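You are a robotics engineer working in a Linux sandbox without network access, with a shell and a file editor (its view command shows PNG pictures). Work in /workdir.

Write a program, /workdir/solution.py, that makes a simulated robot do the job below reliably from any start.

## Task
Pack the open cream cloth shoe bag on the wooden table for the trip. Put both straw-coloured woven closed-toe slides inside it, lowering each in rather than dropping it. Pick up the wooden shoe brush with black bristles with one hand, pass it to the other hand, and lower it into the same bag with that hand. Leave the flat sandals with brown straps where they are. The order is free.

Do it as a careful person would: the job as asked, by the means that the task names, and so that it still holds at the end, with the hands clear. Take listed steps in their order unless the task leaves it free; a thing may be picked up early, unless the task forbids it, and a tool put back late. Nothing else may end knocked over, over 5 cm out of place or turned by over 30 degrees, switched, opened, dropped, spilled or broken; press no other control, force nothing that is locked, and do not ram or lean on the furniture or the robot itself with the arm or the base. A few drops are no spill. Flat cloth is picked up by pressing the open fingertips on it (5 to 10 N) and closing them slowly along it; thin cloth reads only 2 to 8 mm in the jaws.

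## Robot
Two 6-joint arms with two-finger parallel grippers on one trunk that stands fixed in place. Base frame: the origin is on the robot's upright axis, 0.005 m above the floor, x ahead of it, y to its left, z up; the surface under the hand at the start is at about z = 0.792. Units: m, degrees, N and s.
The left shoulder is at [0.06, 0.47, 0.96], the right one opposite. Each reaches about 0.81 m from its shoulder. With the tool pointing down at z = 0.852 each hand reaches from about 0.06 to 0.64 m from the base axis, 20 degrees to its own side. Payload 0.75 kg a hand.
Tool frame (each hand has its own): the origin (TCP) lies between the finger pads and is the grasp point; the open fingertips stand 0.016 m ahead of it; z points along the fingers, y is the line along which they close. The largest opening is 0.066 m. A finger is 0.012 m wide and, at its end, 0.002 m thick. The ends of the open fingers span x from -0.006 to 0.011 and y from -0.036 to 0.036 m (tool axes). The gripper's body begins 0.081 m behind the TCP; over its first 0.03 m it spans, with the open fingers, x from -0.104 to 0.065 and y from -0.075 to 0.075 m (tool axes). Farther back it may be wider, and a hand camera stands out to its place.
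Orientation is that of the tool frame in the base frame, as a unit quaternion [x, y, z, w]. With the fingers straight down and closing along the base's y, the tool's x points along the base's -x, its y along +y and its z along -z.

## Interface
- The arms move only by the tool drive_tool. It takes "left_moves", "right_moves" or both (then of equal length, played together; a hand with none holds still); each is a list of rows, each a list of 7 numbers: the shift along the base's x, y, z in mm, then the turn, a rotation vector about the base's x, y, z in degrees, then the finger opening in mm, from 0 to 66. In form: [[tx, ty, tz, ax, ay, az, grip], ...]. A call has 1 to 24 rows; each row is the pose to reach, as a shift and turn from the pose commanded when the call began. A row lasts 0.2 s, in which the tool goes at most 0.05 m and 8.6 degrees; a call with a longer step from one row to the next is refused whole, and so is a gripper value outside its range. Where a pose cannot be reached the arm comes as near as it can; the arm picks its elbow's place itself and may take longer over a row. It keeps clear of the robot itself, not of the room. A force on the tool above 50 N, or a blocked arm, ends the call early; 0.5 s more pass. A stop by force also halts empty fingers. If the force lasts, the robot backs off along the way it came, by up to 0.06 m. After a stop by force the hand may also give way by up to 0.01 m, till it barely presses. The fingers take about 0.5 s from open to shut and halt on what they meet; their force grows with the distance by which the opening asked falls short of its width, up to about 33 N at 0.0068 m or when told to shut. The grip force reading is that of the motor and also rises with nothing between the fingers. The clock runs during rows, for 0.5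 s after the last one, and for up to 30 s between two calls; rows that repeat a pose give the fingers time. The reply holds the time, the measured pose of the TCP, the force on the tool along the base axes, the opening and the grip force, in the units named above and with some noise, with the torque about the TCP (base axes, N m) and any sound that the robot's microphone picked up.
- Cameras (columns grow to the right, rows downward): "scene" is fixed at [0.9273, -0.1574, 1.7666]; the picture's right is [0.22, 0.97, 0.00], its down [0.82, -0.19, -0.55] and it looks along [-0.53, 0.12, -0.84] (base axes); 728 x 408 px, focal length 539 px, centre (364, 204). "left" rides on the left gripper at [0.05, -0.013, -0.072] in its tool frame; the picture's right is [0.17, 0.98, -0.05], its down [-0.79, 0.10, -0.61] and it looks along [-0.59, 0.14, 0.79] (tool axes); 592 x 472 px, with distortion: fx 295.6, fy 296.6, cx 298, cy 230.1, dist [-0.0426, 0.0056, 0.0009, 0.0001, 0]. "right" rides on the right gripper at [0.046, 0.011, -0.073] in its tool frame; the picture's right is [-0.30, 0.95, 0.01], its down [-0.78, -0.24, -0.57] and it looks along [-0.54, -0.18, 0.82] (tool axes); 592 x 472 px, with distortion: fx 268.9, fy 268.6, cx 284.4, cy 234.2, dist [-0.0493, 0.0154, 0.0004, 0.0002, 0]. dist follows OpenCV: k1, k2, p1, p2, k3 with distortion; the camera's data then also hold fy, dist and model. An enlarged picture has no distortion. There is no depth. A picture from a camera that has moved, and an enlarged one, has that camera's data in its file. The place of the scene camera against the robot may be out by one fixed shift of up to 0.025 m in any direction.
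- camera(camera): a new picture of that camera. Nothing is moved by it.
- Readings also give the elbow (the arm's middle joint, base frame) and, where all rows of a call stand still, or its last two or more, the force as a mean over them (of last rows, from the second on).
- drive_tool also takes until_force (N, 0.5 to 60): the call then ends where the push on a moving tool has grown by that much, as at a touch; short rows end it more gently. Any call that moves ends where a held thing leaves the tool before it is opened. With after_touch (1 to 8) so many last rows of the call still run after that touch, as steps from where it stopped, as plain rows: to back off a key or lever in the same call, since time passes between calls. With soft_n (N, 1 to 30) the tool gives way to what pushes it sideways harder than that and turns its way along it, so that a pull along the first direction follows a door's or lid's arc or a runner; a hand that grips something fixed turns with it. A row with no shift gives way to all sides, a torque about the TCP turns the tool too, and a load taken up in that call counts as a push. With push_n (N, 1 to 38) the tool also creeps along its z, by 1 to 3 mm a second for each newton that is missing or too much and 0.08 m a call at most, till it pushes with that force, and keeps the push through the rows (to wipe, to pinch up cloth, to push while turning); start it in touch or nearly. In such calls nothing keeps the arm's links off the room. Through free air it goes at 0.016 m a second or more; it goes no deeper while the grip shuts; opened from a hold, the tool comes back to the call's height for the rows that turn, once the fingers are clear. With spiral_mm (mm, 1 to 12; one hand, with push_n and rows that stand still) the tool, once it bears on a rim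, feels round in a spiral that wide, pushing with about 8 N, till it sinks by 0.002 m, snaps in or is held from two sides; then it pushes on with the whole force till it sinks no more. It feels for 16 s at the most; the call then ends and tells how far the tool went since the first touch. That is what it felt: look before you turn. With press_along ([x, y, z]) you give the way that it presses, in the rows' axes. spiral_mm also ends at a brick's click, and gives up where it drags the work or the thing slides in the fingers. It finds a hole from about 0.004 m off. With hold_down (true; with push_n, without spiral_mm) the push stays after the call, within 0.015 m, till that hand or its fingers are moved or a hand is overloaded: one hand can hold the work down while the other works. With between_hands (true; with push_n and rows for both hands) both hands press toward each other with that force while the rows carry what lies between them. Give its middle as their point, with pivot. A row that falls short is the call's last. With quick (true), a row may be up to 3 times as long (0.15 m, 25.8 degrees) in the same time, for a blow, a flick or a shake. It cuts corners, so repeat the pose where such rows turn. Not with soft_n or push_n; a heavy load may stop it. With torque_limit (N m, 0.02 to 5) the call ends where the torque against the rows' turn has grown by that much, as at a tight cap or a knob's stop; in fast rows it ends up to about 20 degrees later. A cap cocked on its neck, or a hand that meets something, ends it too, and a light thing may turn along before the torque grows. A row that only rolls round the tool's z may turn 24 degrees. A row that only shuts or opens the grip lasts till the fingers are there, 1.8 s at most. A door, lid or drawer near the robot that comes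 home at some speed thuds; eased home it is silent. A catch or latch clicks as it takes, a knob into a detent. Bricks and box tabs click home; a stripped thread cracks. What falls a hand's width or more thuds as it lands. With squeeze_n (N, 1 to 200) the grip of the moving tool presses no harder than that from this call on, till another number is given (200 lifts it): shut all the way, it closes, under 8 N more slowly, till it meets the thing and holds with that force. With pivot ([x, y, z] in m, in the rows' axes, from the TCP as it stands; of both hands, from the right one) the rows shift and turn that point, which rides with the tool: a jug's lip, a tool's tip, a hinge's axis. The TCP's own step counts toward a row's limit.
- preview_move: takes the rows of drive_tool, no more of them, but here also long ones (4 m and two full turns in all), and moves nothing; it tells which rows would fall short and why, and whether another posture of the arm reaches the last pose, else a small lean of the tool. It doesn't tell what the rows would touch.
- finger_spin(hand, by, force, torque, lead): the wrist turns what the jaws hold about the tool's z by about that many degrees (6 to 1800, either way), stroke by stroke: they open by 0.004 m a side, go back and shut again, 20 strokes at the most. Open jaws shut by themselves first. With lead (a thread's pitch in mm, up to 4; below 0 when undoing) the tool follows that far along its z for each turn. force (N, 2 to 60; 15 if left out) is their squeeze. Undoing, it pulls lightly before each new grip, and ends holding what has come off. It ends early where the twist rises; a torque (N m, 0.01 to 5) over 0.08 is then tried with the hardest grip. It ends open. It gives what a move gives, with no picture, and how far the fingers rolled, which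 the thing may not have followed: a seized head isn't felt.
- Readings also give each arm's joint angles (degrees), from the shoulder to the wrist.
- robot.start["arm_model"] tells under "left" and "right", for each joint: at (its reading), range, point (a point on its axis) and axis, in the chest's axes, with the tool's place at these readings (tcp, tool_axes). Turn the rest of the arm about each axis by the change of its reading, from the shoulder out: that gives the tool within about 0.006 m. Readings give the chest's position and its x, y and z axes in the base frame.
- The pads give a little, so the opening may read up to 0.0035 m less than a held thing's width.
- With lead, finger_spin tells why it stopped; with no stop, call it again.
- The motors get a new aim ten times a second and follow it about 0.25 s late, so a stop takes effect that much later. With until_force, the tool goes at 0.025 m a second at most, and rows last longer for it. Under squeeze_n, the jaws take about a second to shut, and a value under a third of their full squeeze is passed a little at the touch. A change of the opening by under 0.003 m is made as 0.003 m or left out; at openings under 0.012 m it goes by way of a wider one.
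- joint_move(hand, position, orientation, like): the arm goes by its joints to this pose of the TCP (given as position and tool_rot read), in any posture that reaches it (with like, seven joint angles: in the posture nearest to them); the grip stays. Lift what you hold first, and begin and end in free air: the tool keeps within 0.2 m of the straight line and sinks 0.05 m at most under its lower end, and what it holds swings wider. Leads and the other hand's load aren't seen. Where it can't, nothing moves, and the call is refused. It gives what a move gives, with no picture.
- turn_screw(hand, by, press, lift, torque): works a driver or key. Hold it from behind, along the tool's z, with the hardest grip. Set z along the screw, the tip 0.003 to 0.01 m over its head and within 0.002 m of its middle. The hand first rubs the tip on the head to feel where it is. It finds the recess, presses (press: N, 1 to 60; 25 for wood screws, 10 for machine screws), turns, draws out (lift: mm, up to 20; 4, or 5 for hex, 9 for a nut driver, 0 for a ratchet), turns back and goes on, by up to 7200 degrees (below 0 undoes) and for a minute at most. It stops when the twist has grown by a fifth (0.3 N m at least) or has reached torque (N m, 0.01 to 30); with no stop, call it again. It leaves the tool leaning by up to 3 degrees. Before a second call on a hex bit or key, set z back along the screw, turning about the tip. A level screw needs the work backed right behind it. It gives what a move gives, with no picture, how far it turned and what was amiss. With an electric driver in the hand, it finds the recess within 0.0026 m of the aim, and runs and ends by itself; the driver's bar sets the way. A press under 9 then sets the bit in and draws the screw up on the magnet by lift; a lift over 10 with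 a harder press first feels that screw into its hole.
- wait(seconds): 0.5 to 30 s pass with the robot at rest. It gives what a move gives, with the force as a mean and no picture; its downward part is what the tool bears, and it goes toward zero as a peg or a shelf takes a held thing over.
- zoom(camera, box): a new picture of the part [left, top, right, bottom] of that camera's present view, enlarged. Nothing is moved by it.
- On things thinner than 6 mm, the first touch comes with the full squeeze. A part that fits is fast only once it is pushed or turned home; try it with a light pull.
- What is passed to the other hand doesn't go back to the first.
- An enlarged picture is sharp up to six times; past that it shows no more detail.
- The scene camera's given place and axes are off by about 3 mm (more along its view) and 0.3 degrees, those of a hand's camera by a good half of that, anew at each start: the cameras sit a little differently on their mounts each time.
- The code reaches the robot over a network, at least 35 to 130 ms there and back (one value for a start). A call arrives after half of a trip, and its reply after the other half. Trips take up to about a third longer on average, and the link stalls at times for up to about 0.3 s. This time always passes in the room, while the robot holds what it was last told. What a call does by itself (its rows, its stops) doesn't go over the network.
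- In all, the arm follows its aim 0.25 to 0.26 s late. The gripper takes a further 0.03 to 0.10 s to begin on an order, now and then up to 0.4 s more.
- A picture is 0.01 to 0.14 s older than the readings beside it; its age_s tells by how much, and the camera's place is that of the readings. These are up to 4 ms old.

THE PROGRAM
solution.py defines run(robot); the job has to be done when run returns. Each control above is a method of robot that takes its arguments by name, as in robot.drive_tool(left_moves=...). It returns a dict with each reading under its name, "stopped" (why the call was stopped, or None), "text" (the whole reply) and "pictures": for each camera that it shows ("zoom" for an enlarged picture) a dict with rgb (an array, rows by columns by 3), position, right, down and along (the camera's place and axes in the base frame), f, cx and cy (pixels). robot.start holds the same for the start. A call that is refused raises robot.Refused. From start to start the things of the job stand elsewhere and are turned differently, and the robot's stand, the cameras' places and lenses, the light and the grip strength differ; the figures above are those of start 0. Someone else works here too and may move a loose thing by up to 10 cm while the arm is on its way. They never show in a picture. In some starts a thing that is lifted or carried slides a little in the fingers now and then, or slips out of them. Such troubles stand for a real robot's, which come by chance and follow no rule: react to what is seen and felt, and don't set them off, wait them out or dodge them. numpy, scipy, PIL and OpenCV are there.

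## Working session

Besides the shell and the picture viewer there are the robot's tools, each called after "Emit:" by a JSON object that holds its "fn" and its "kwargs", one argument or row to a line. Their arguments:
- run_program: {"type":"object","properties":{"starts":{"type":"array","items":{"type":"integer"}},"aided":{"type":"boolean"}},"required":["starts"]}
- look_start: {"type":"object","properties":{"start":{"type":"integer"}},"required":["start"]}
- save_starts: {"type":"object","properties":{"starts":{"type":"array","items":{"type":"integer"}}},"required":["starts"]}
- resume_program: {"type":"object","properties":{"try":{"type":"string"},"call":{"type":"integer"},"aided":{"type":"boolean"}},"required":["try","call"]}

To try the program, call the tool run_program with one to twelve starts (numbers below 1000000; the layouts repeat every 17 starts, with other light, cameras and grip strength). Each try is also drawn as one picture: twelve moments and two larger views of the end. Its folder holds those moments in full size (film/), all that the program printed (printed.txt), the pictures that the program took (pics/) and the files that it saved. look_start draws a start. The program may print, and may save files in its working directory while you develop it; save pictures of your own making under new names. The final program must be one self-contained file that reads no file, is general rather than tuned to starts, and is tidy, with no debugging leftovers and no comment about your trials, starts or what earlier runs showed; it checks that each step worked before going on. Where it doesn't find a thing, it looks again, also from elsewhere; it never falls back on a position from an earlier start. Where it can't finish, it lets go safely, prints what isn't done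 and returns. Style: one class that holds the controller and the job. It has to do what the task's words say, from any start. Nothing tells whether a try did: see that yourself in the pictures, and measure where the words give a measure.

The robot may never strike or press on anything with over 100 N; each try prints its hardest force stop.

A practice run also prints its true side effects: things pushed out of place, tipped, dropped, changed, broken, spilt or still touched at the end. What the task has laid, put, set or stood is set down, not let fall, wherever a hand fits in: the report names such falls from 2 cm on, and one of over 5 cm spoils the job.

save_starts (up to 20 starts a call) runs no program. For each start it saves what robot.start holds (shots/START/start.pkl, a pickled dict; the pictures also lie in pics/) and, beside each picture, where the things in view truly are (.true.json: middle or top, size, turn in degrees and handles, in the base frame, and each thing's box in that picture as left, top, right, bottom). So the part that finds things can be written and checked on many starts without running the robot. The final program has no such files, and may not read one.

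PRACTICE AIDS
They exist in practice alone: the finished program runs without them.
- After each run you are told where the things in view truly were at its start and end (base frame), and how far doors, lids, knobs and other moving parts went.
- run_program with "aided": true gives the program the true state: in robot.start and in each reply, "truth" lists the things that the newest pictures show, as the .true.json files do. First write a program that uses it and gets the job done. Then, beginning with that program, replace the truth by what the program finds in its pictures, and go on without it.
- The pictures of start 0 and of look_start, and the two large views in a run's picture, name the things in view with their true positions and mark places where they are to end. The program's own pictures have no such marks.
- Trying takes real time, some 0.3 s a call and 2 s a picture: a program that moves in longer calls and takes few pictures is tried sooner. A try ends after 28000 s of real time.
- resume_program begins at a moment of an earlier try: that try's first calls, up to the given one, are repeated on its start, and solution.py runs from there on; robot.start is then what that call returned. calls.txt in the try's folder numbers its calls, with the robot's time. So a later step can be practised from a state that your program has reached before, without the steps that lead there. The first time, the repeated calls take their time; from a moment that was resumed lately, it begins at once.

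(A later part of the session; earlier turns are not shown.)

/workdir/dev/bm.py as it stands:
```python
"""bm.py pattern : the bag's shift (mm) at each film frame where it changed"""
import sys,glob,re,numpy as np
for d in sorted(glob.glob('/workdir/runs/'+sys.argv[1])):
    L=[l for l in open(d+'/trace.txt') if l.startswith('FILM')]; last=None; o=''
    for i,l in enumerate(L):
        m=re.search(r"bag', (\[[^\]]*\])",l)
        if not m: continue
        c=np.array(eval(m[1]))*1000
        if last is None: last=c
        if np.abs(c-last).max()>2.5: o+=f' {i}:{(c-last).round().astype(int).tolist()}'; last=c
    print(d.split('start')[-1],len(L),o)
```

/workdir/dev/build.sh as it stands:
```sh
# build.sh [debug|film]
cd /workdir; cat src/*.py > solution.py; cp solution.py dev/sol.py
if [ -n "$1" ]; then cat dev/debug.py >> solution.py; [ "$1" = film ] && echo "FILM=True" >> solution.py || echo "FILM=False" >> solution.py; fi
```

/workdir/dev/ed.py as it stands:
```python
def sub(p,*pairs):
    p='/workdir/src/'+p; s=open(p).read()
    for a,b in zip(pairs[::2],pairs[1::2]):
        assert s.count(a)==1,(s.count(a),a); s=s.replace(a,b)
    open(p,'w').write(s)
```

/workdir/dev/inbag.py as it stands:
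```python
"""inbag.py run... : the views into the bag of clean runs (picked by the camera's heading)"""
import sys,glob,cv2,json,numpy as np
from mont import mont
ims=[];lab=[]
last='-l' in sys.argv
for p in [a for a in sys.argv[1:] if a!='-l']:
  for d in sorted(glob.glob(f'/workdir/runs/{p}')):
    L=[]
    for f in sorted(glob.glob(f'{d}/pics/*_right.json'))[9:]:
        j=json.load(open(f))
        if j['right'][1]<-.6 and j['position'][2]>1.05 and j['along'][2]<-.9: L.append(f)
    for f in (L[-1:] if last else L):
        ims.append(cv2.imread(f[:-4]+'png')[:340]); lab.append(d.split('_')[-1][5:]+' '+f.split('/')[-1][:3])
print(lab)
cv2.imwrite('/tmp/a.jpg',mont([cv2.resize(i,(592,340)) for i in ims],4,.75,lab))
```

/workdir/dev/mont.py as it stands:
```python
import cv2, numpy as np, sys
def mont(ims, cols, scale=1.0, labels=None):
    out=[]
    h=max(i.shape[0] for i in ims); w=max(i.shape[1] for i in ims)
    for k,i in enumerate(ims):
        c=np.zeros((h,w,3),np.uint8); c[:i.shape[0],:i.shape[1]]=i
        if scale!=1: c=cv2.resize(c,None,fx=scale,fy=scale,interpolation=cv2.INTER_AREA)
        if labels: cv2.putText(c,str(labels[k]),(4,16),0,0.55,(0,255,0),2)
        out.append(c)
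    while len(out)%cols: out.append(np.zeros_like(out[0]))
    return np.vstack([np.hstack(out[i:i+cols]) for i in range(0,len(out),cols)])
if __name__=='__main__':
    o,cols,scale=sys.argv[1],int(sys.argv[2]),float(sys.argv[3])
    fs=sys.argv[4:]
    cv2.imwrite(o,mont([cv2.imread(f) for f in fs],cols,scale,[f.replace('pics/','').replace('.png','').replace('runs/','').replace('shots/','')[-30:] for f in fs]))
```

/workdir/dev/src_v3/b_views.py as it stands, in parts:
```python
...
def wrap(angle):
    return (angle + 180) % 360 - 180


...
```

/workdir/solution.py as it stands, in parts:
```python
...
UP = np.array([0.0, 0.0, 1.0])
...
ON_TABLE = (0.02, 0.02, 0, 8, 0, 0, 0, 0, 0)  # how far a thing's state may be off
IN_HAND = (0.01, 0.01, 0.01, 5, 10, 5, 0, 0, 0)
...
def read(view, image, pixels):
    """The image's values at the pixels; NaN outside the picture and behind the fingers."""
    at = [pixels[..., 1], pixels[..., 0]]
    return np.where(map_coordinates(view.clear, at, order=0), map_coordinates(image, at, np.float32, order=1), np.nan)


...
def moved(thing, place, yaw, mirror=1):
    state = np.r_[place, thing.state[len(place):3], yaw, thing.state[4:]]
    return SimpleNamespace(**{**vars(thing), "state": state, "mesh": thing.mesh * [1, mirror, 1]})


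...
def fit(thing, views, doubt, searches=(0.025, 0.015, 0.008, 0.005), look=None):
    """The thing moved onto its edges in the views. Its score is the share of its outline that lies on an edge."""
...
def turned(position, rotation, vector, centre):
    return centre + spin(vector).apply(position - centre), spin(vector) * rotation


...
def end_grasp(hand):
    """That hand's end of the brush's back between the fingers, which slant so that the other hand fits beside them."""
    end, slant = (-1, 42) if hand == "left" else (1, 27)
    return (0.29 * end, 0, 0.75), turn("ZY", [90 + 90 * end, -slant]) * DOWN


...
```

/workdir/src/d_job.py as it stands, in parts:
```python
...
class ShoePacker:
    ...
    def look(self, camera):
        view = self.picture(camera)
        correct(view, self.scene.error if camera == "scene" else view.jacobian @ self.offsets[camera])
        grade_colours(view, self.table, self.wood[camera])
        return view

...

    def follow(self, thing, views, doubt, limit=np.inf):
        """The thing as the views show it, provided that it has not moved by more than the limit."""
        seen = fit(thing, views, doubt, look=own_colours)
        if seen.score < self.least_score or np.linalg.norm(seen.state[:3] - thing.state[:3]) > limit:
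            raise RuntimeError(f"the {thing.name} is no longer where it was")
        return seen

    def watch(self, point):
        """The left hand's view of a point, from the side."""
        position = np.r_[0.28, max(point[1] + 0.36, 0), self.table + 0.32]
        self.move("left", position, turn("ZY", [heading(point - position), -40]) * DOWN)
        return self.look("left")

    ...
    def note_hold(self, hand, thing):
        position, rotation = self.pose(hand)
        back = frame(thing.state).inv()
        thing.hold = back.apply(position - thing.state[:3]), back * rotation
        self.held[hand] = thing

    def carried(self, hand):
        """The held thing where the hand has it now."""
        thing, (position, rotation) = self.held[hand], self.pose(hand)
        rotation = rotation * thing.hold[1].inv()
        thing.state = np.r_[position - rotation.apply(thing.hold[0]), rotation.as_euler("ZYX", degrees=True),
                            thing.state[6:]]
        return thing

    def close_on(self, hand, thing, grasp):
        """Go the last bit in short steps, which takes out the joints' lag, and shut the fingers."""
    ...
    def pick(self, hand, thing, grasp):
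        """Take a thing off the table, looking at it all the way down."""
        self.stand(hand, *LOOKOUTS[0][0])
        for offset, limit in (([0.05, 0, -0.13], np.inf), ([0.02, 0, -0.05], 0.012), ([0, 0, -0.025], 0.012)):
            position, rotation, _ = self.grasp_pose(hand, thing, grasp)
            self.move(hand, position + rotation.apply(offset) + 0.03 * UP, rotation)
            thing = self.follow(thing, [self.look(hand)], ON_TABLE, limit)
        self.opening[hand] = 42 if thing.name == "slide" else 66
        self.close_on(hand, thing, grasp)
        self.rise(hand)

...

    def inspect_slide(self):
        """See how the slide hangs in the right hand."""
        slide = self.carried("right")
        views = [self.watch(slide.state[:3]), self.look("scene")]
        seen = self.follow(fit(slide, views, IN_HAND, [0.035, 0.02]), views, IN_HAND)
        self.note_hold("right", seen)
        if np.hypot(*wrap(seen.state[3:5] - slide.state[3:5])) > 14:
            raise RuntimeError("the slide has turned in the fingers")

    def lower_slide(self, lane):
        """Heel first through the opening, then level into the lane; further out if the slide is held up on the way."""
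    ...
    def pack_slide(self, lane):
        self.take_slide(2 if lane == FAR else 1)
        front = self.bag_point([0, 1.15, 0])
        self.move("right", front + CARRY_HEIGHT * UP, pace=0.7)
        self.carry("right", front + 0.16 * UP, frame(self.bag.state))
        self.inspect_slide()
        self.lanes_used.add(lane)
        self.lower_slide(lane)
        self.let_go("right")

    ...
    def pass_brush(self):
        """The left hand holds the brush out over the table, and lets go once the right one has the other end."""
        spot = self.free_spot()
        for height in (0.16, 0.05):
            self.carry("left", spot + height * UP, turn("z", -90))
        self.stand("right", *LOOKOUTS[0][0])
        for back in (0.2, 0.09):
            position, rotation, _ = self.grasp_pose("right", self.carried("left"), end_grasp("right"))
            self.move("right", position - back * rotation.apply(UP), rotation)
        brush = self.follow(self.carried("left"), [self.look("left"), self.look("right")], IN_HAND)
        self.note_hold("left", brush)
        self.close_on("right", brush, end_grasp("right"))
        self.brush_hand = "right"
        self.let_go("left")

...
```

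```bash
cd /workdir/dev && python3 - <<'E'
from ed import sub
sub('d_job.py',
'''    def follow(self, thing, views, doubt, limit=np.inf):
        """The thing as the views show it, provided that it has not moved by more than the limit."""
        seen = fit(thing, views, doubt, look=own_colours)
        if seen.score < self.least_score or np.linalg.norm(seen.state[:3] - thing.state[:3]) > limit:
            raise RuntimeError(f"the {thing.name} is no longer where it was")
        return seen
''','''    def follow(self, guesses, views, doubt, limit=np.inf):
        """A thing as the views show it, provided that it lies within the limit of the first guess."""
        seen = max((fit(guess, views, doubt, look=own_colours) for guess in guesses), key=lambda thing: thing.score)
        if seen.score < self.least_score or np.linalg.norm(seen.state[:3] - guesses[0].state[:3]) > limit:
            raise RuntimeError(f"the {seen.name} is no longer where it was")
        return seen

    def inspect(self, hand, views):
        """See whether the held thing hangs as it was taken or sags. Returns the angle by which it has turned."""
        thing = self.carried(hand)
        sagging = moved(thing, thing.state[:3] - 0.026 * UP, thing.state[3])
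        sagging.state[4] += 12
        seen = self.follow([fit(guess, views, IN_HAND, [0.035, 0.02]) for guess in (thing, sagging)], views, IN_HAND)
        self.note_hold(hand, seen)
        return np.hypot(*wrap(seen.state[3:5] - thing.state[3:5]))
''',
'thing = self.follow(thing, [self.look(hand)], ON_TABLE, limit)','thing = self.follow([thing], [self.look(hand)], ON_TABLE, limit)',
'''    def inspect_slide(self):
        """See how the slide hangs in the right hand."""
        slide = self.carried("right")
        views = [self.watch(slide.state[:3]), self.look("scene")]
        seen = self.follow(fit(slide, views, IN_HAND, [0.035, 0.02]), views, IN_HAND)
        self.note_hold("right", seen)
        if np.hypot(*wrap(seen.state[3:5] - slide.state[3:5])) > 14:
            raise RuntimeError("the slide has turned in the fingers")

''','',
'''        self.inspect_slide()
''','''        if self.inspect("right", [self.watch(self.carried("right").state[:3]), self.look("scene")]) > 14:
            raise RuntimeError("the slide has turned in the fingers")
''',
'''        brush = self.follow(self.carried("left"), [self.look("left"), self.look("right")], IN_HAND)
        self.note_hold("left", brush)
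        self.close_on("right", brush, end_grasp("right"))
''','''        self.inspect("left", [self.look("left"), self.look("right")])
        self.close_on("right", self.carried("left"), end_grasp("right"))
''')
E
sh build.sh && awk 'length>120' ../solution.py; python3 -m pyflakes ../solution.py 2>&1 | head; cat ../src/b_views.py
```

```text
python3.13: No module named pyflakes
# ---------------------------------------------------------------- geometry and cameras

def turn(axis, angle):
    return Rotation.from_euler(axis, angle, degrees=True)


def spin(vector):
    return Rotation.from_rotvec(vector, degrees=True)


def wrap(angle):
    return (angle + 180) % 360 - 180


def heading(vector):
    return np.degrees(np.arctan2(vector[1], vector[0]))


def plane(z, cell=CELL):
    """The points of the map's grid at height z."""
    x, y = np.meshgrid(*(np.arange(a, b, cell) for a, b in zip(CORNER, FAR_CORNER)), indexing="ij")
    return np.stack([x, y, np.full_like(x, z)], -1)


def make_view(camera, picture, tcp=None):
    """A picture with its camera. Errors of the camera's pose turn about the TCP, if it rides on a hand."""
    eye = np.array(picture["position"], float)
    axes = Rotation.from_matrix([picture["right"], picture["down"], picture["along"]]).as_matrix()
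    lens = np.array([[picture["f"], 0, picture["cx"]], [0, picture.get("fy", picture["f"]), picture["cy"]], [0, 0, 1]])
    return SimpleNamespace(
        camera=camera, rgb=picture["rgb"], lens=lens, dist=np.array(picture.get("dist", np.zeros(5)), float),
        eye=eye, axes=axes, given=(eye, axes), pivot=eye if tcp is None else tcp, error=np.zeros(6),
        clear=np.ones(picture["rgb"].shape[:2], np.uint8))


def correct(view, error):
    """Move the camera off its given pose by a rotation vector and a shift."""
    rotation = spin(error[:3]).as_matrix()
    view.error = np.array(error)
    view.eye = view.pivot + rotation @ (view.given[0] - view.pivot) + error[3:]
    view.axes = view.given[1] @ rotation.T


def project(view, points):
    local = (points - view.eye) @ view.axes.T
    flat = local[..., :2] / np.maximum(local[..., 2:], 1e-3)
    radius = np.minimum((flat ** 2).sum(-1, keepdims=True), 3)
    return flat * (1 + view.dist[0] * radius + view.dist[1] * radius ** 2) * np.diag(view.lens)[:2] + view.lens[:2, 2]


def sight(view, points):
    """Lines of sight to the points, in the camera's axes."""
    return (points - view.eye) @ view.axes.T


def land(view, lines, z):
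    """Where lines of sight meet the height z."""
    rays = lines @ view.axes
    return view.eye + rays * (z - view.eye[2]) / rays[..., 2:]


def read(view, image, pixels):
    """The image's values at the pixels; NaN outside the picture and behind the fingers."""
    at = [pixels[..., 1], pixels[..., 0]]
    return np.where(map_coordinates(view.clear, at, order=0), map_coordinates(image, at, np.float32, order=1), np.nan)


def fill_hull(mask, pixels, value=1):
    cv2.fillConvexPoly(mask, cv2.convexHull(np.round(pixels).reshape(-1, 2).astype(np.int32)), value)


def hide_fingers(view, tcp, rotation, gap):
    tip = np.array([[x, y, 0.016] for x in (-0.006, 0.011) for y in (0, 0.003)])
    root = np.array([[x, y, -0.075] for x in (-0.02, 0.021) for y in (0, 0.045)])
    finger = np.linspace(tip, root, 8).reshape(-1, 3) + [0, gap / 2, 0]
    for side in (-1, 1):
        fill_hull(view.clear, project(view, tcp + rotation.apply(finger * [1, side, 1])), 0)
    view.clear = cv2.erode(view.clear, np.ones((13, 13), np.uint8))


def colour_logs(view):
    """Lightness, red over green and green over blue, as logarithms."""
    logs = np.log(cv2.GaussianBlur(view.rgb.astype(np.float32), None, 1.0) + 8)
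    return logs[..., 1], logs[..., 0] - logs[..., 1], logs[..., 1] - logs[..., 2]


def table_samples(view, z, ahead):
    """The colours that the view shows on the table, up to so far ahead of the robot."""
    points = plane(z, 0.01)
    pixels = project(view, points[(points[..., 0] > 0.22) & (points[..., 0] < ahead) & (abs(points[..., 1]) < 0.7)])
    samples = np.array([read(view, layer, pixels) for layer in colour_logs(view)]).T
    return samples[samples[:, 0] > np.log(35)]


def grade_colours(view, z, wood):
    """Give the view its colour maps, counted from the table's colour in that camera and at this exposure."""
    samples = table_samples(view, z, 0.85)
    samples = samples[(np.abs(samples[:, 1:] - wood[1:]) < 0.07).all(1)]
    view.wood = np.r_[np.median(samples[:, 0]) if len(samples) > 30 else wood[0], wood[1:]]
    view.light, view.red, view.yellow = (a - np.float32(b) for a, b in zip(colour_logs(view), view.wood))
    view.gold = view.yellow + 0.3 * view.light
    view.bare = ((view.gold < 0.13) & (view.gold > -0.3) & (np.abs(view.red + 0.13 * view.light) < 0.09)
                 & (view.light > -1.0) & (view.light < 0.45))


# ---------------------------------------------------------------- calibration on the wood grain

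def grain(view, z):
    """The table's grain as seen from above, evened out in contrast, and where it shows."""
    pixels = project(view, plane(z, GRAIN_CELL)).astype(np.float32)
    grey = cv2.cvtColor(view.rgb, cv2.COLOR_RGB2GRAY).astype(np.float32)
    grey = cv2.GaussianBlur(grey, None, view.lens[0, 0] * GRAIN_CELL / max(view.eye[2] - z, 0.05) / 3)
    logs = np.log(cv2.remap(grey, pixels, None, cv2.INTER_LINEAR) + 10)
    detail = cv2.GaussianBlur(logs, None, 0.9) - cv2.GaussianBlur(logs, None, 3.5)
    shows = cv2.remap(cv2.medianBlur(view.bare * view.clear, 7), pixels, None, cv2.INTER_NEAREST)
    shows = cv2.erode(shows * (np.abs(detail) < 0.1), np.ones((7, 7), np.uint8)).astype(np.float32)
    detail *= shows
    contrast = np.sqrt(cv2.GaussianBlur(detail ** 2, None, 8) / (cv2.GaussianBlur(shows, None, 8) + 1e-3))
    return np.array([detail / (contrast + 0.003), shows])


def match_grain(view, scene, z, search):
    """Pairs of lines of sight, of the view and of the scene camera, to the same spots of grain."""
    half, span = 20, int(search / GRAIN_CELL)
    pattern, shows = grain(view, z)
    reference = np.pad(scene.grain[0] / np.maximum(scene.grain[1], 1) ** 0.8, half + span)
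    pattern = np.pad(pattern, half)
    cover = cv2.blur(shows, (2 * half + 1,) * 2, borderType=cv2.BORDER_CONSTANT)
    step = max(6, int(np.sqrt((cover > 0.55).sum() / 250)))
    pairs = []
    for i, j in np.argwhere(cover[::step, ::step] > 0.55) * step:
        patch = pattern[i:i + 2 * half + 1, j:j + 2 * half + 1]
        window = reference[i:i + 2 * (half + span) + 1, j:j + 2 * (half + span) + 1]
        score = cv2.matchTemplate(window, patch, cv2.TM_CCORR) / ((patch ** 2).sum() + 50)
        a, b = np.unravel_index(score.argmax(), score.shape)
        if score[a, b] > 0.25 and 0 < min(a, b) and max(a, b) < 2 * span:
            peak = np.array([score[a - 1:a + 2, b], score[a, b - 1:b + 2]])
            fine = (peak[:, 0] - peak[:, 2]) / (2 * (peak[:, 0] + peak[:, 2] - 2 * peak[:, 1]) - 1e-9)
            pairs.append([[i, j], fine + [i + a - span, j + b - span]])
    pairs = np.reshape(pairs, (-1, 2, 2))
    if len(pairs) >= 8:
        agree = cv2.findHomography(pairs[:, 0], pairs[:, 1], cv2.RANSAC, min(2.5, 1 + span / 20))[1]
        pairs = pairs[agree.ravel() > 0]
    spots = np.concatenate([pairs * GRAIN_CELL + CORNER, np.full((len(pairs), 2, 1), z)], -1)
    return sight(view, spots[:, 0]), sight(scene, spots[:, 1])


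def mismatch(view, scene, z):
    """How far the view and the scene camera disagree on their common spots, in millimetres, outliers damped."""
    gaps = (land(view, view.ties[0], z) - land(scene, view.ties[1], z))[:, :2].ravel() * 1000
    return gaps / (1 + gaps ** 2) ** 0.3 / 2


def register(view, scene, z, doubt, search):
    """Correct a hand's view by the grain, given the doubt in its turn and place. Tells whether that worked."""
    expected, doubt = view.error, np.repeat(doubt, 3)

    def residuals(x):
        correct(view, expected + x * doubt)
        return np.r_[mismatch(view, scene, z), x]

    x = np.zeros(6)
    for reach in (search, 0.009):
        view.ties = match_grain(view, scene, z, reach)
        if len(view.ties[0]) < 12:
            break
        x = least_squares(residuals, x, max_nfev=30).x
        correct(view, expected + x * doubt)
    worked = len(view.ties[0]) >= 30 and np.abs(x).max() < 3.5 and np.abs(mismatch(view, scene, z)).mean() < 0.35
    if not worked:
        correct(view, expected)
    return worked


def calibrate(views, scene, z):
    """Settle the scene camera and the registered views together. Returns the table's height and the joints' errors."""
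    doubt = np.repeat([[0.25, 0.02]] + [[0.2, 0.0015]] * len(views), 3, axis=1)

    def apply(x):
        offsets = dict(zip(SHOULDER, x[1:15].reshape(2, 7) * JOINT_DOUBT))
        errors = [np.zeros(6)] + [view.jacobian @ offsets[view.camera] for view in views]
        for view, error in zip([scene] + views, errors + x[15:].reshape(-1, 6) * doubt):
            correct(view, error)
        return z + x[0] / 100, offsets

    def residuals(x):
        height = apply(x)[0]
        return np.concatenate([x[1:]] + [mismatch(view, scene, height) for view in views])

    table, offsets = apply(least_squares(residuals, np.zeros(15 + doubt.size), max_nfev=25).x)
    scene.grain = sum(grain(view, table) for view in [scene] + views)
    return table, offsets
```

```bash
cd /workdir && sh dev/build.sh film && python3 -c "import ast;ast.parse(open('solution.py').read())" && df -h /workdir | tail -1
```

```text
/dev/vda        252G  9.6G   72G  12% /
```

Emit:
{"fn": "run_program", "kwargs": {
  "starts": [142,152,153,215,154,155,156,157],
  "aided": true
}}

```text
start 142: the program ran to its end; ended at 546 s after 260 calls; force stops 0; side effects: none; picture: runs/035_start142/film.png
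truly, at the start (base frame, m): left woven slide middle [0.388, -0.498, 0.844], turned 82.0 degrees; shoe bag middle [0.659, -0.367, 0.85]; right woven slide middle [0.319, -0.122, 0.844], turned 81.0 degrees; shoe brush middle [0.533, 0.053, 0.834], turned 166.0 degrees; travel bottle cap middle [0.389, -0.752, 0.922], turned -11.0 degrees
truly, at the end (base frame, m): left woven slide middle [0.601, -0.477, 0.848], turned 88.0 degrees; shoe bag middle [0.658, -0.369, 0.849]; right woven slide middle [0.69, -0.48, 0.845], turned 84.0 degrees; shoe brush middle [0.673, -0.562, 0.863], turned -21.0 degrees; travel bottle cap middle [0.389, -0.752, 0.922], turned -11.0 degrees
truly, parts that move: wash case lid turns from 0 (shut) to 110 (open) degrees: -0 at the start, -0 to -0 on the way, -0 at the end
While packing the first slide: the slide is no longer where it was

start 152: the program ran to its end; ended at 555 s after 265 calls; force stops 0; side effects: none; picture: runs/035_start152/film.png
truly, at the start (base frame, m): left woven slide middle [0.453, -0.184, 0.833], turned 93.0 degrees; shoe bag middle [0.709, -0.13, 0.836]; right woven slide middle [0.333, -0.043, 0.833], turned 84.0 degrees; shoe brush middle [0.592, 0.24, 0.822], turned 67.0 degrees
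truly, at the end (base frame, m): left woven slide middle [0.675, -0.226, 0.834], turned 92.0 degrees; shoe bag middle [0.705, -0.13, 0.836]; right woven slide middle [0.769, -0.222, 0.834], turned 92.0 degrees; shoe brush middle [0.751, -0.312, 0.846], turned 2.0 degrees; trinket box lid middle [0.573, 0.454, 0.883], turned 4.0 degrees; trinket box middle [0.573, 0.454, 0.834], turned 4.0 degrees
truly, parts that move: wash case lid turns from 0 (shut) to 110 (open) degrees: -0 at the start, -0 to -0 on the way, -0 at the end

start 153: the program ran to its end; ended at 664 s after 312 calls; force stops 0; side effects: none; picture: runs/035_start153/film.png
truly, at the start (base frame, m): left woven slide middle [0.367, -0.363, 0.822], turned -48.0 degrees; shoe bag middle [0.671, -0.094, 0.827]; right woven slide middle [0.407, 0.032, 0.822], turned 152.0 degrees; shoe brush middle [0.558, 0.291, 0.813], turned 75.0 degrees
truly, at the end (base frame, m): left woven slide middle [0.708, -0.189, 0.822], turned 87.0 degrees; shoe bag middle [0.672, -0.094, 0.827]; right woven slide middle [0.613, -0.188, 0.826], turned 90.0 degrees; shoe brush middle [0.682, -0.28, 0.839], turned -6.0 degrees
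truly, parts that move: wash case lid turns from 0 (shut) to 110 (open) degrees: -0 at the start, -0 to -0 on the way, -0 at the end
While packing the first slide: the slide is no longer where it was
While packing the first slide: the slide is no longer where it was

start 215: the program ran to its end; ended at 582 s after 271 calls; force stops 0; side effects: none; picture: runs/035_start215/film.png
truly, at the start (base frame, m): left woven slide middle [0.394, -0.445, 0.838], turned -102.0 degrees; shoe bag middle [0.678, -0.135, 0.843]; right woven slide middle [0.402, -0.045, 0.838], turned 147.0 degrees; shoe brush middle [0.682, 0.268, 0.828], turned 47.0 degrees
truly, at the end (base frame, m): left woven slide middle [0.622, -0.232, 0.842], turned 93.0 degrees; shoe bag middle [0.675, -0.134, 0.843]; right woven slide middle [0.714, -0.228, 0.838], turned 91.0 degrees; shoe brush middle [0.703, -0.31, 0.856], turned -10.0 degrees
truly, parts that move: wash case lid turns from 0 (shut) to 110 (open) degrees: -0 at the start, -0 to -0 on the way, -0 at the end

start 154: the program ran to its end; ended at 507 s after 234 calls; force stops 0; side effects: none; picture: runs/035_start154/film.png
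truly, at the start (base frame, m): left woven slide middle [0.316, -0.109, 0.77], turned -33.0 degrees; shoe bag middle [0.569, -0.05, 0.771]; right woven slide middle [0.32, 0.059, 0.77], turned 170.0 degrees; shoe brush middle [0.497, 0.3, 0.758], turned -152.0 degrees; left sandal plait middle [0.524, -0.375, 0.751], its own corners [[0.52, -0.431, 0.75], [0.536, -0.43, 0.75], [0.532, -0.375, 0.75], [0.515, -0.376, 0.75]], 77% lying open
truly, at the end (base frame, m): left woven slide middle [0.621, -0.139, 0.77], turned 89.0 degrees; shoe bag middle [0.566, -0.051, 0.77]; right woven slide middle [0.534, -0.14, 0.77], turned 91.0 degrees; shoe brush middle [0.595, -0.222, 0.781], turned -4.0 degrees; left sandal plait middle [0.524, -0.375, 0.751], its own corners [[0.52, -0.431, 0.75], [0.536, -0.43, 0.75], [0.532, -0.375, 0.75], [0.515, -0.376, 0.75]], 77% lying open; right sandal plait middle [0.528, -0.556, 0.751], its own corners [[0.539, -0.5, 0.75], [0.522, -0.499, 0.75], [0.52, -0.554, 0.75], [0.536, -0.555, 0.75]], 75% lying open
truly, parts that move: wash case lid turns from 0 (shut) to 110 (open) degrees: -0 at the start, -0 to -0 on the way, -0 at the end; parcel scale tare button slides from 0 (shut) to 2 (open) mm: -0 at the start, -0 to -0 on the way, -0 at the end

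start 155: the program ran to its end; ended at 495 s after 233 calls; force stops 0; side effects: none; picture: runs/035_start155/film.png
truly, at the start (base frame, m): left woven slide middle [0.428, -0.164, 0.747], turned -60.0 degrees; shoe bag middle [0.622, -0.063, 0.751]; right woven slide middle [0.335, 0.173, 0.747], turned 57.0 degrees; shoe brush middle [0.534, 0.323, 0.739], turned -7.0 degrees
truly, at the end (base frame, m): left woven slide middle [0.672, -0.146, 0.747], turned 94.0 degrees; shoe bag middle [0.625, -0.063, 0.751]; right woven slide middle [0.586, -0.158, 0.751], turned 97.0 degrees; shoe brush middle [0.655, -0.235, 0.764], turned -179.0 degrees; lid middle [0.644, 0.473, 0.854], turned -127.0 degrees
truly, parts that move: wash case lid turns from 0 (shut) to 110 (open) degrees: -0 at the start, -0 to -0 on the way, -0 at the end

start 156: the program ran to its end; ended at 796 s after 356 calls; force stops 0; side effects: none; picture: runs/035_start156/film.png
truly, at the start (base frame, m): left woven slide middle [0.353, -0.303, 0.828], turned -118.0 degrees; shoe bag middle [0.658, -0.066, 0.83]; right woven slide middle [0.415, 0.229, 0.828], turned 101.0 degrees; shoe brush middle [0.693, 0.325, 0.816], turned 43.0 degrees
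truly, at the end (base frame, m): left woven slide middle [0.701, -0.169, 0.828], turned 85.0 degrees; shoe bag middle [0.647, -0.065, 0.829]; right woven slide middle [0.604, -0.166, 0.828], turned 88.0 degrees; shoe brush middle [0.649, -0.255, 0.841], turned -9.0 degrees
truly, parts that move: wash case lid turns from 0 (shut) to 110 (open) degrees: -0 at the start, -0 to -0 on the way, -0 at the end
While packing the first slide: the slide is no longer where it was

start 157: the program ran to its end; ended at 562 s after 263 calls; force stops 0; side effects: none; picture: runs/035_start157/film.png
truly, at the start (base frame, m): left woven slide middle [0.361, -0.293, 0.836], turned 75.0 degrees; shoe bag middle [0.67, -0.12, 0.841]; right woven slide middle [0.386, 0.129, 0.836], turned 97.0 degrees; shoe brush middle [0.61, 0.278, 0.827], turned -133.0 degrees
truly, at the end (base frame, m): left woven slide middle [0.725, -0.218, 0.837], turned 88.0 degrees; shoe bag middle [0.666, -0.126, 0.835]; right woven slide middle [0.627, -0.215, 0.838], turned 88.0 degrees; shoe brush middle [0.688, -0.309, 0.849], turned 179.0 degrees; lid middle [0.443, -0.572, 0.958], turned -112.0 degrees; lid middle [0.529, 0.497, 1.029], turned 43.0 degrees; deodorant can middle [0.443, -0.572, 0.887], turned -112.0 degrees; water bottle middle [0.529, 0.497, 0.918], turned 43.0 degrees
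truly, parts that move: wash case lid turns from 0 (shut) to 110 (open) degrees: -0 at the start, -0 to -0 on the way, -0 at the end
```

```bash
cd /workdir/dev && python3 bm.py '035_*' | cut -c1-250; python3 inbag.py '035_*' -l
```

```text
142 23 
152 23  6:[-4, 0, 0]
153 23  4:[3, 0, 0] 11:[-3, 1, 0]
154 23  5:[-3, 0, -1]
155 23  12:[3, 1, 0]
156 23  5:[-8, 2, 0] 19:[-3, -2, -1]
157 23  12:[-2, -2, -3] 13:[-2, -3, -2]
215 23  10:[-3, 0, 0]
['142 296', '152 301', '153 348', '154 265', '155 265', '156 392', '157 298', '215 306']
```

View /tmp/a.jpg

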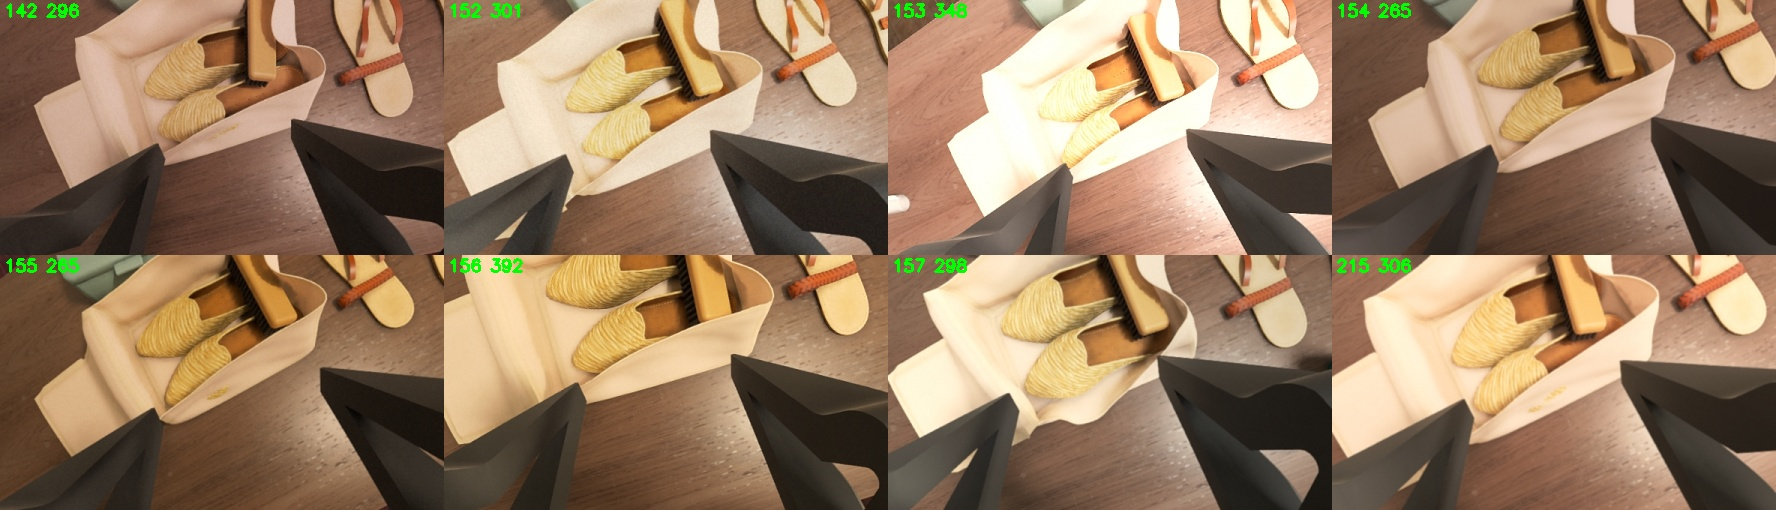

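```bash
cd /workdir/dev && python3 fp.py 035_start157:8,9,10,11,12,13,14,15 035_start155:10,11,12,13 035_start215:10,11,12,13; python3 tr.py 035_start157 0 999 m | awk '/lower_slide 1/{c++} c==1' | cut -c1-200 | head -36
```

```text
lower_slide 1 
#138 l t 307.9 [0.6127 0.1085 1.1147] F [-24.3 8.6 -8.9] gap 0.0659 q [24 37 0 42 41 58 -83] 
#139 l t 309.3 [0.605 0.1036 1.034] F [-10.0 5.3 0.8] gap 0.0659 q [24 43 0 42 37 64 -79] 
carry right [ 0.659 -0.275  0.958] . . 0.7 
#140 r t 313.1 [0.6853 -0.1844 1.0307] F [-17.1 -6.1 -2.5] gap 0.0057 q [16 47 0 38 38 57 -86] 
#141 cam l right [0.658 -0.168 1.032]90/21 
FILM 141 [('shoe bag' [0.67 -0.12 0.841] None)] -> slide[0.661 -0.158 1.003 91 -18 -9] s0.90 
carry right [ 0.659 -0.278  0.859] . . 0.4 
#142 r t 316.2 [0.6904 -0.1895 0.9329] F [-28.6 -6.6 -0.1] gap 0.0057 q [14 54 0 43 50 55 -94] 
#143 cam l right [0.664 -0.174 0.942]87/26 
FILM 143 [('shoe bag' [0.67 -0.12 0.841] None)] -> slide[0.664 -0.16 0.916 88 -25 -0] s0.90 
carry right [ 0.658 -0.344  0.836] . . 0.4 
#144 r t 318.4 [0.6901 -0.2447 0.9026] F [-14.3 -0.9 1.4] gap 0.0057 q [9 56 0 43 47 61 -96] 
#145 cam l right [0.663 -0.229 0.912]87/22 
FILM 145 [('shoe bag' [0.67 -0.12 0.841] None)] -> slide[0.661 -0.218 0.885 88 -21 3] s0.90 
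carry right [ 0.626 -0.35   0.839] . . 0.4 
#146 r t 320.8 [0.6571 -0.2369 0.8744] F [-1.3 0.1 -8.6] gap 0.0057 q [13 54 0 44 32 65 -87] 
#147 cam l right [0.627 -0.22 0.881]88/13 
FILM 147 [('shoe bag' [0.669 -0.12 0.841] None)] -> slide[0.621 -0.216 0.852 89 -8 10] s0.90 
carry right [ 0.622 -0.35   0.809] . . 0.3 
#148 r t 322.7 [0.6571 -0.2347 0.8503] F [-7.9 -2.7 3.6] gap 0.0057 q [15 55 0 46 23 61 -85] 
#149 cam l right [0.627 -0.218 0.851]89/8 
FILM 149 [('shoe bag' [0.668 -0.122 0.838] None)] -> slide[0.622 -0.218 0.822 90 0 8] s0.90 
let_go right 
#150 r t 324.2 [0.657 -0.2345 0.8503] F [-1.5 -0.4 4.4] gap 0.0259 q [15 55 0 46 23 61 -85] 
#151 cam l right [0.629 -0.216 0.838]87/1 
FILM 151 [('shoe bag' [0.666 -0.125 0.836] None)] 
#152 r t 326.8 [0.648 -0.2662 0.9306] F [-1.1 0.3 -7.8] gap 0.0259 q [12 46 0 47 23 69 -84] 
FILM 153 [('shoe bag' [0.666 -0.125 0.836] None)] 
#154 r t 328.7 [0.6519 -0.2658 0.999] F [10.4 1.7 -2.8] gap 0.0259 q [12 43 0 41 23 73 -83] 
FILM 155 [('shoe bag' [0.666 -0.125 0.836] None)] 
#156 l t 331.0 [0.6095 0.1049 1.123] F [4.2 -3.6 -6.2] gap 0.0659 q [24 37 0 41 42 58 -85] 
#157 l t 336.4 [0.2537 0.425 1.1625] F [9.7 -3.6 7.7] gap 0.0659 q [15 -25 0 95 -2 113 1] 
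#158 r t 341.2 [0.2155 -0.2331 1.1439] F [2.4 1.8 -8.1] gap 0.0659 q [62 -10 0 86 -8 109 44] 
#159 r t 343.6 [0.2614 -0.4314 1.1407] F [9.1 3.8 9.1] gap 0.0659 q [14 -26 0 100 -3 108 0] 
clear_hands 
```

View /tmp/a.jpg

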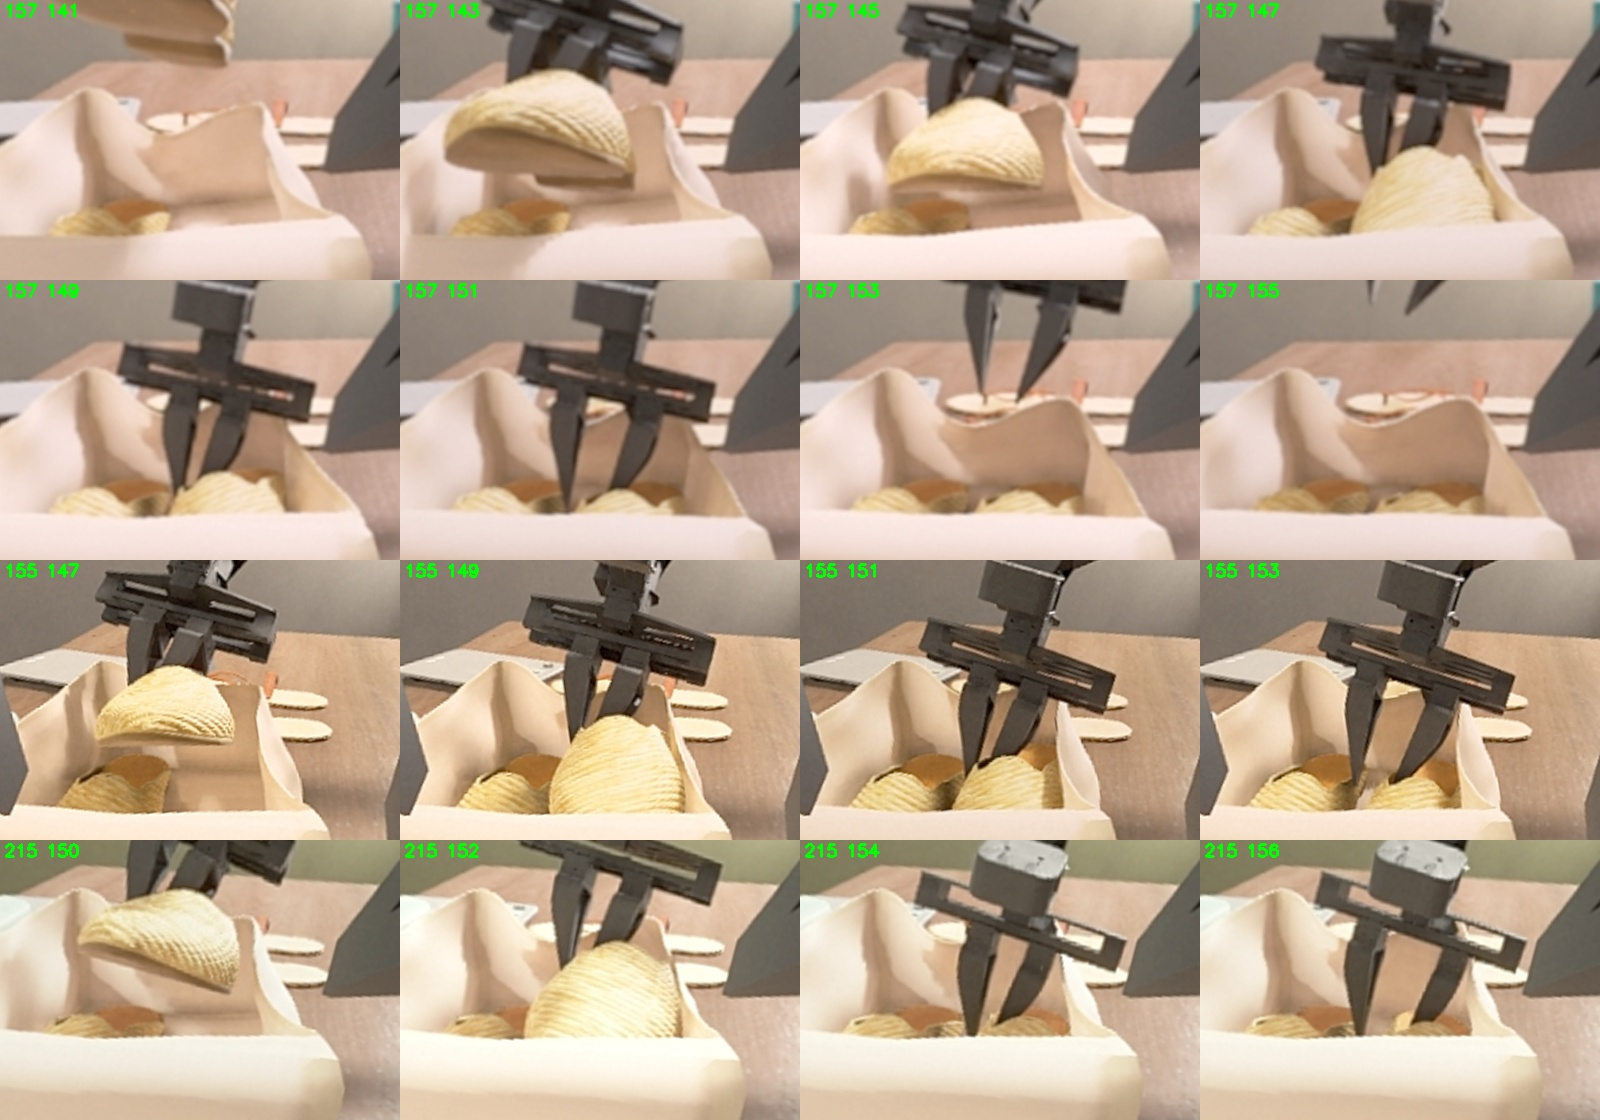

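```bash
cd /workdir/dev && cat ends.py; python3 ends.py 035
```

```text
import sys,glob,cv2
from mont import mont
ims=[];lab=[]
for d in sorted(glob.glob(f'/workdir/runs/{sys.argv[1]}_*')):
    for c in('right','scene'):
        f=sorted(glob.glob(f'{d}/pics/*_{c}.png'))[-1]; im=cv2.imread(f); ims.append(cv2.resize(im[:340] if c=='right' else im,(592,340))); lab.append(d.split('_')[-1])
cv2.imwrite('/tmp/a.jpg',mont(ims,4 if len(ims)>6 else 2,.8 if len(ims)>6 else 1.2,lab))
```

View /tmp/a.jpg

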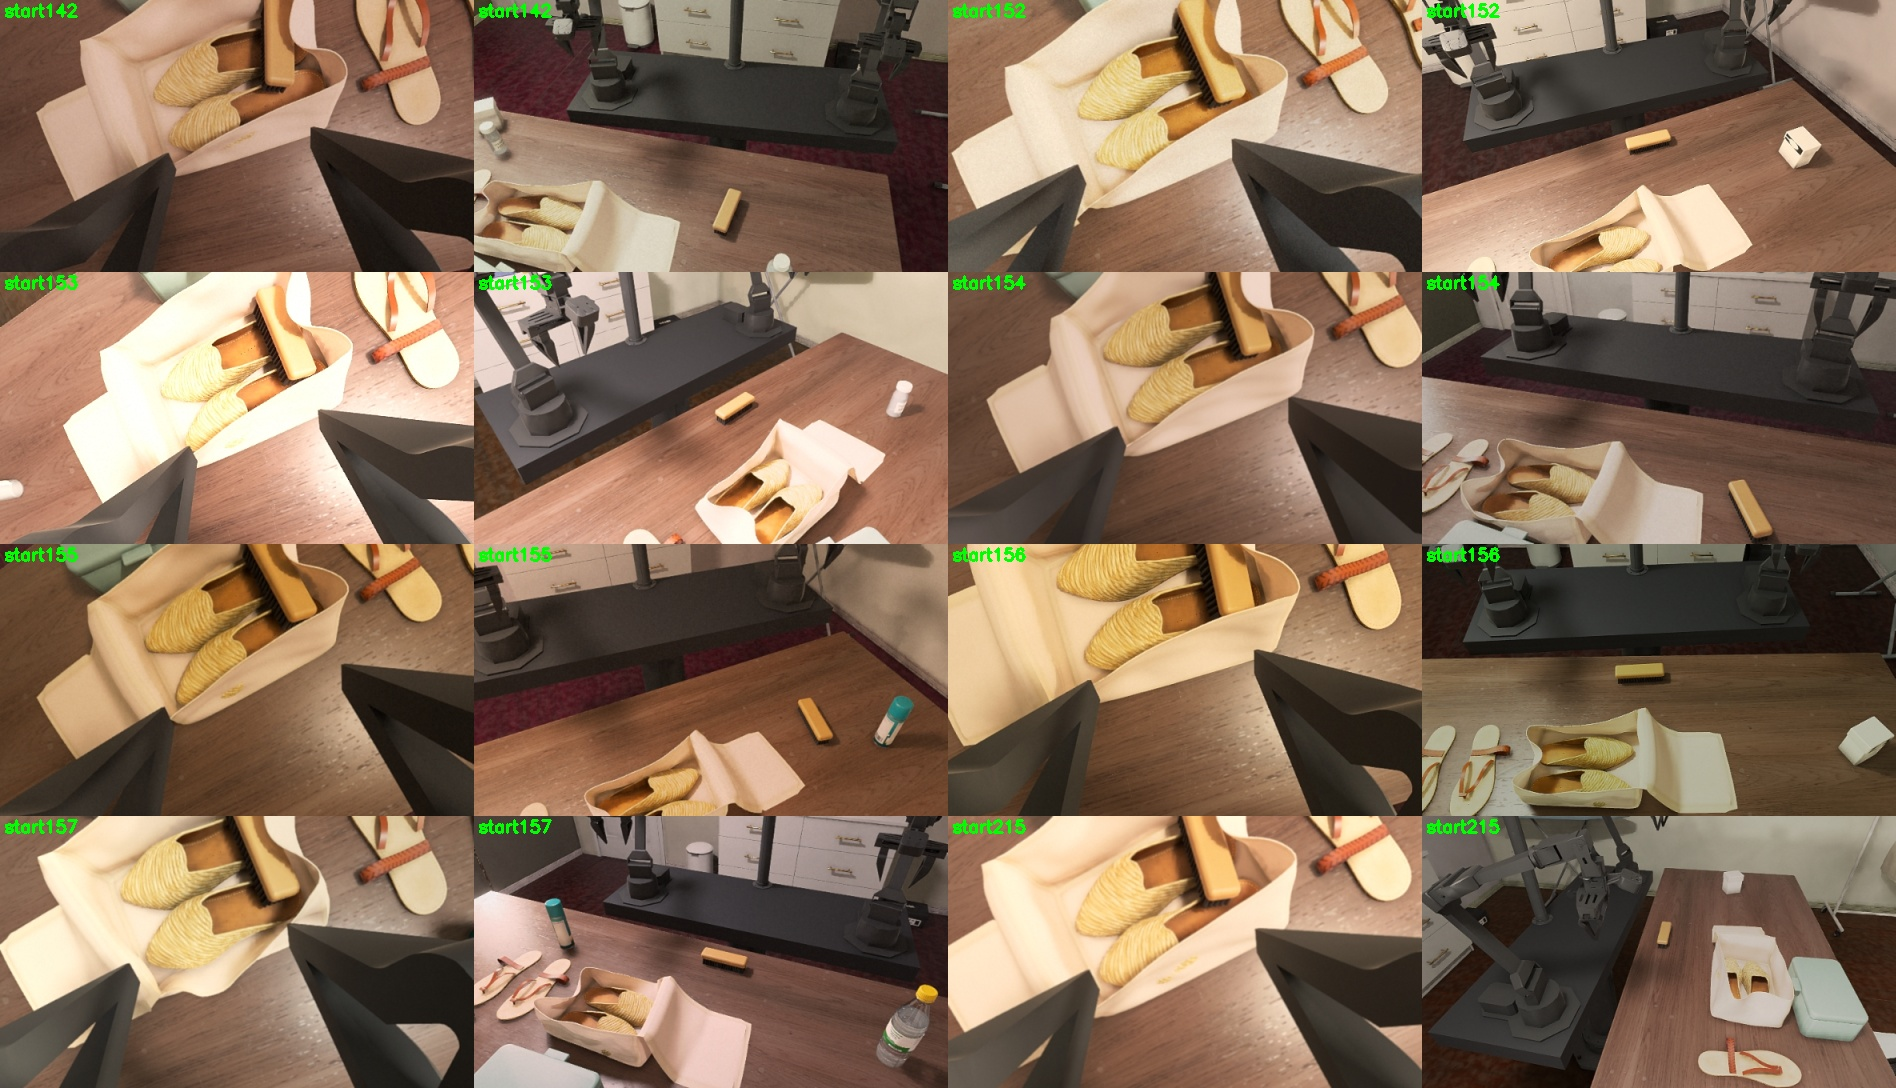

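```bash
cd /workdir && sh dev/build.sh && rm -rf dev/src_v4 && cp -r src dev/src_v4 && cp solution.py dev/solution_v4_clean.py && awk 'length>120' solution.py; tail -5 solution.py; python3 - <<'E'
import ast,re
s=open('/workdir/solution.py').read(); t=ast.parse(s)
names=[n.name for n in ast.walk(t) if isinstance(n,ast.FunctionDef)]+re.findall(r'\b[A-Z][A-Z_]{2,}\b',s)
print([n for n in set(names) if len(re.findall(r'\b'+n+r'\b',s))<2])
E
```

```text
        self.persist("clearing the hands", self.clear_hands, lambda: not self.held)


def run(robot):
    ShoePacker(robot).run()
['INTER_NEAREST', 'ZYZ', 'INTER_LINEAR', 'RANSAC', 'TCP', 'ZXY', 'TM_CCORR', '__init__']
```

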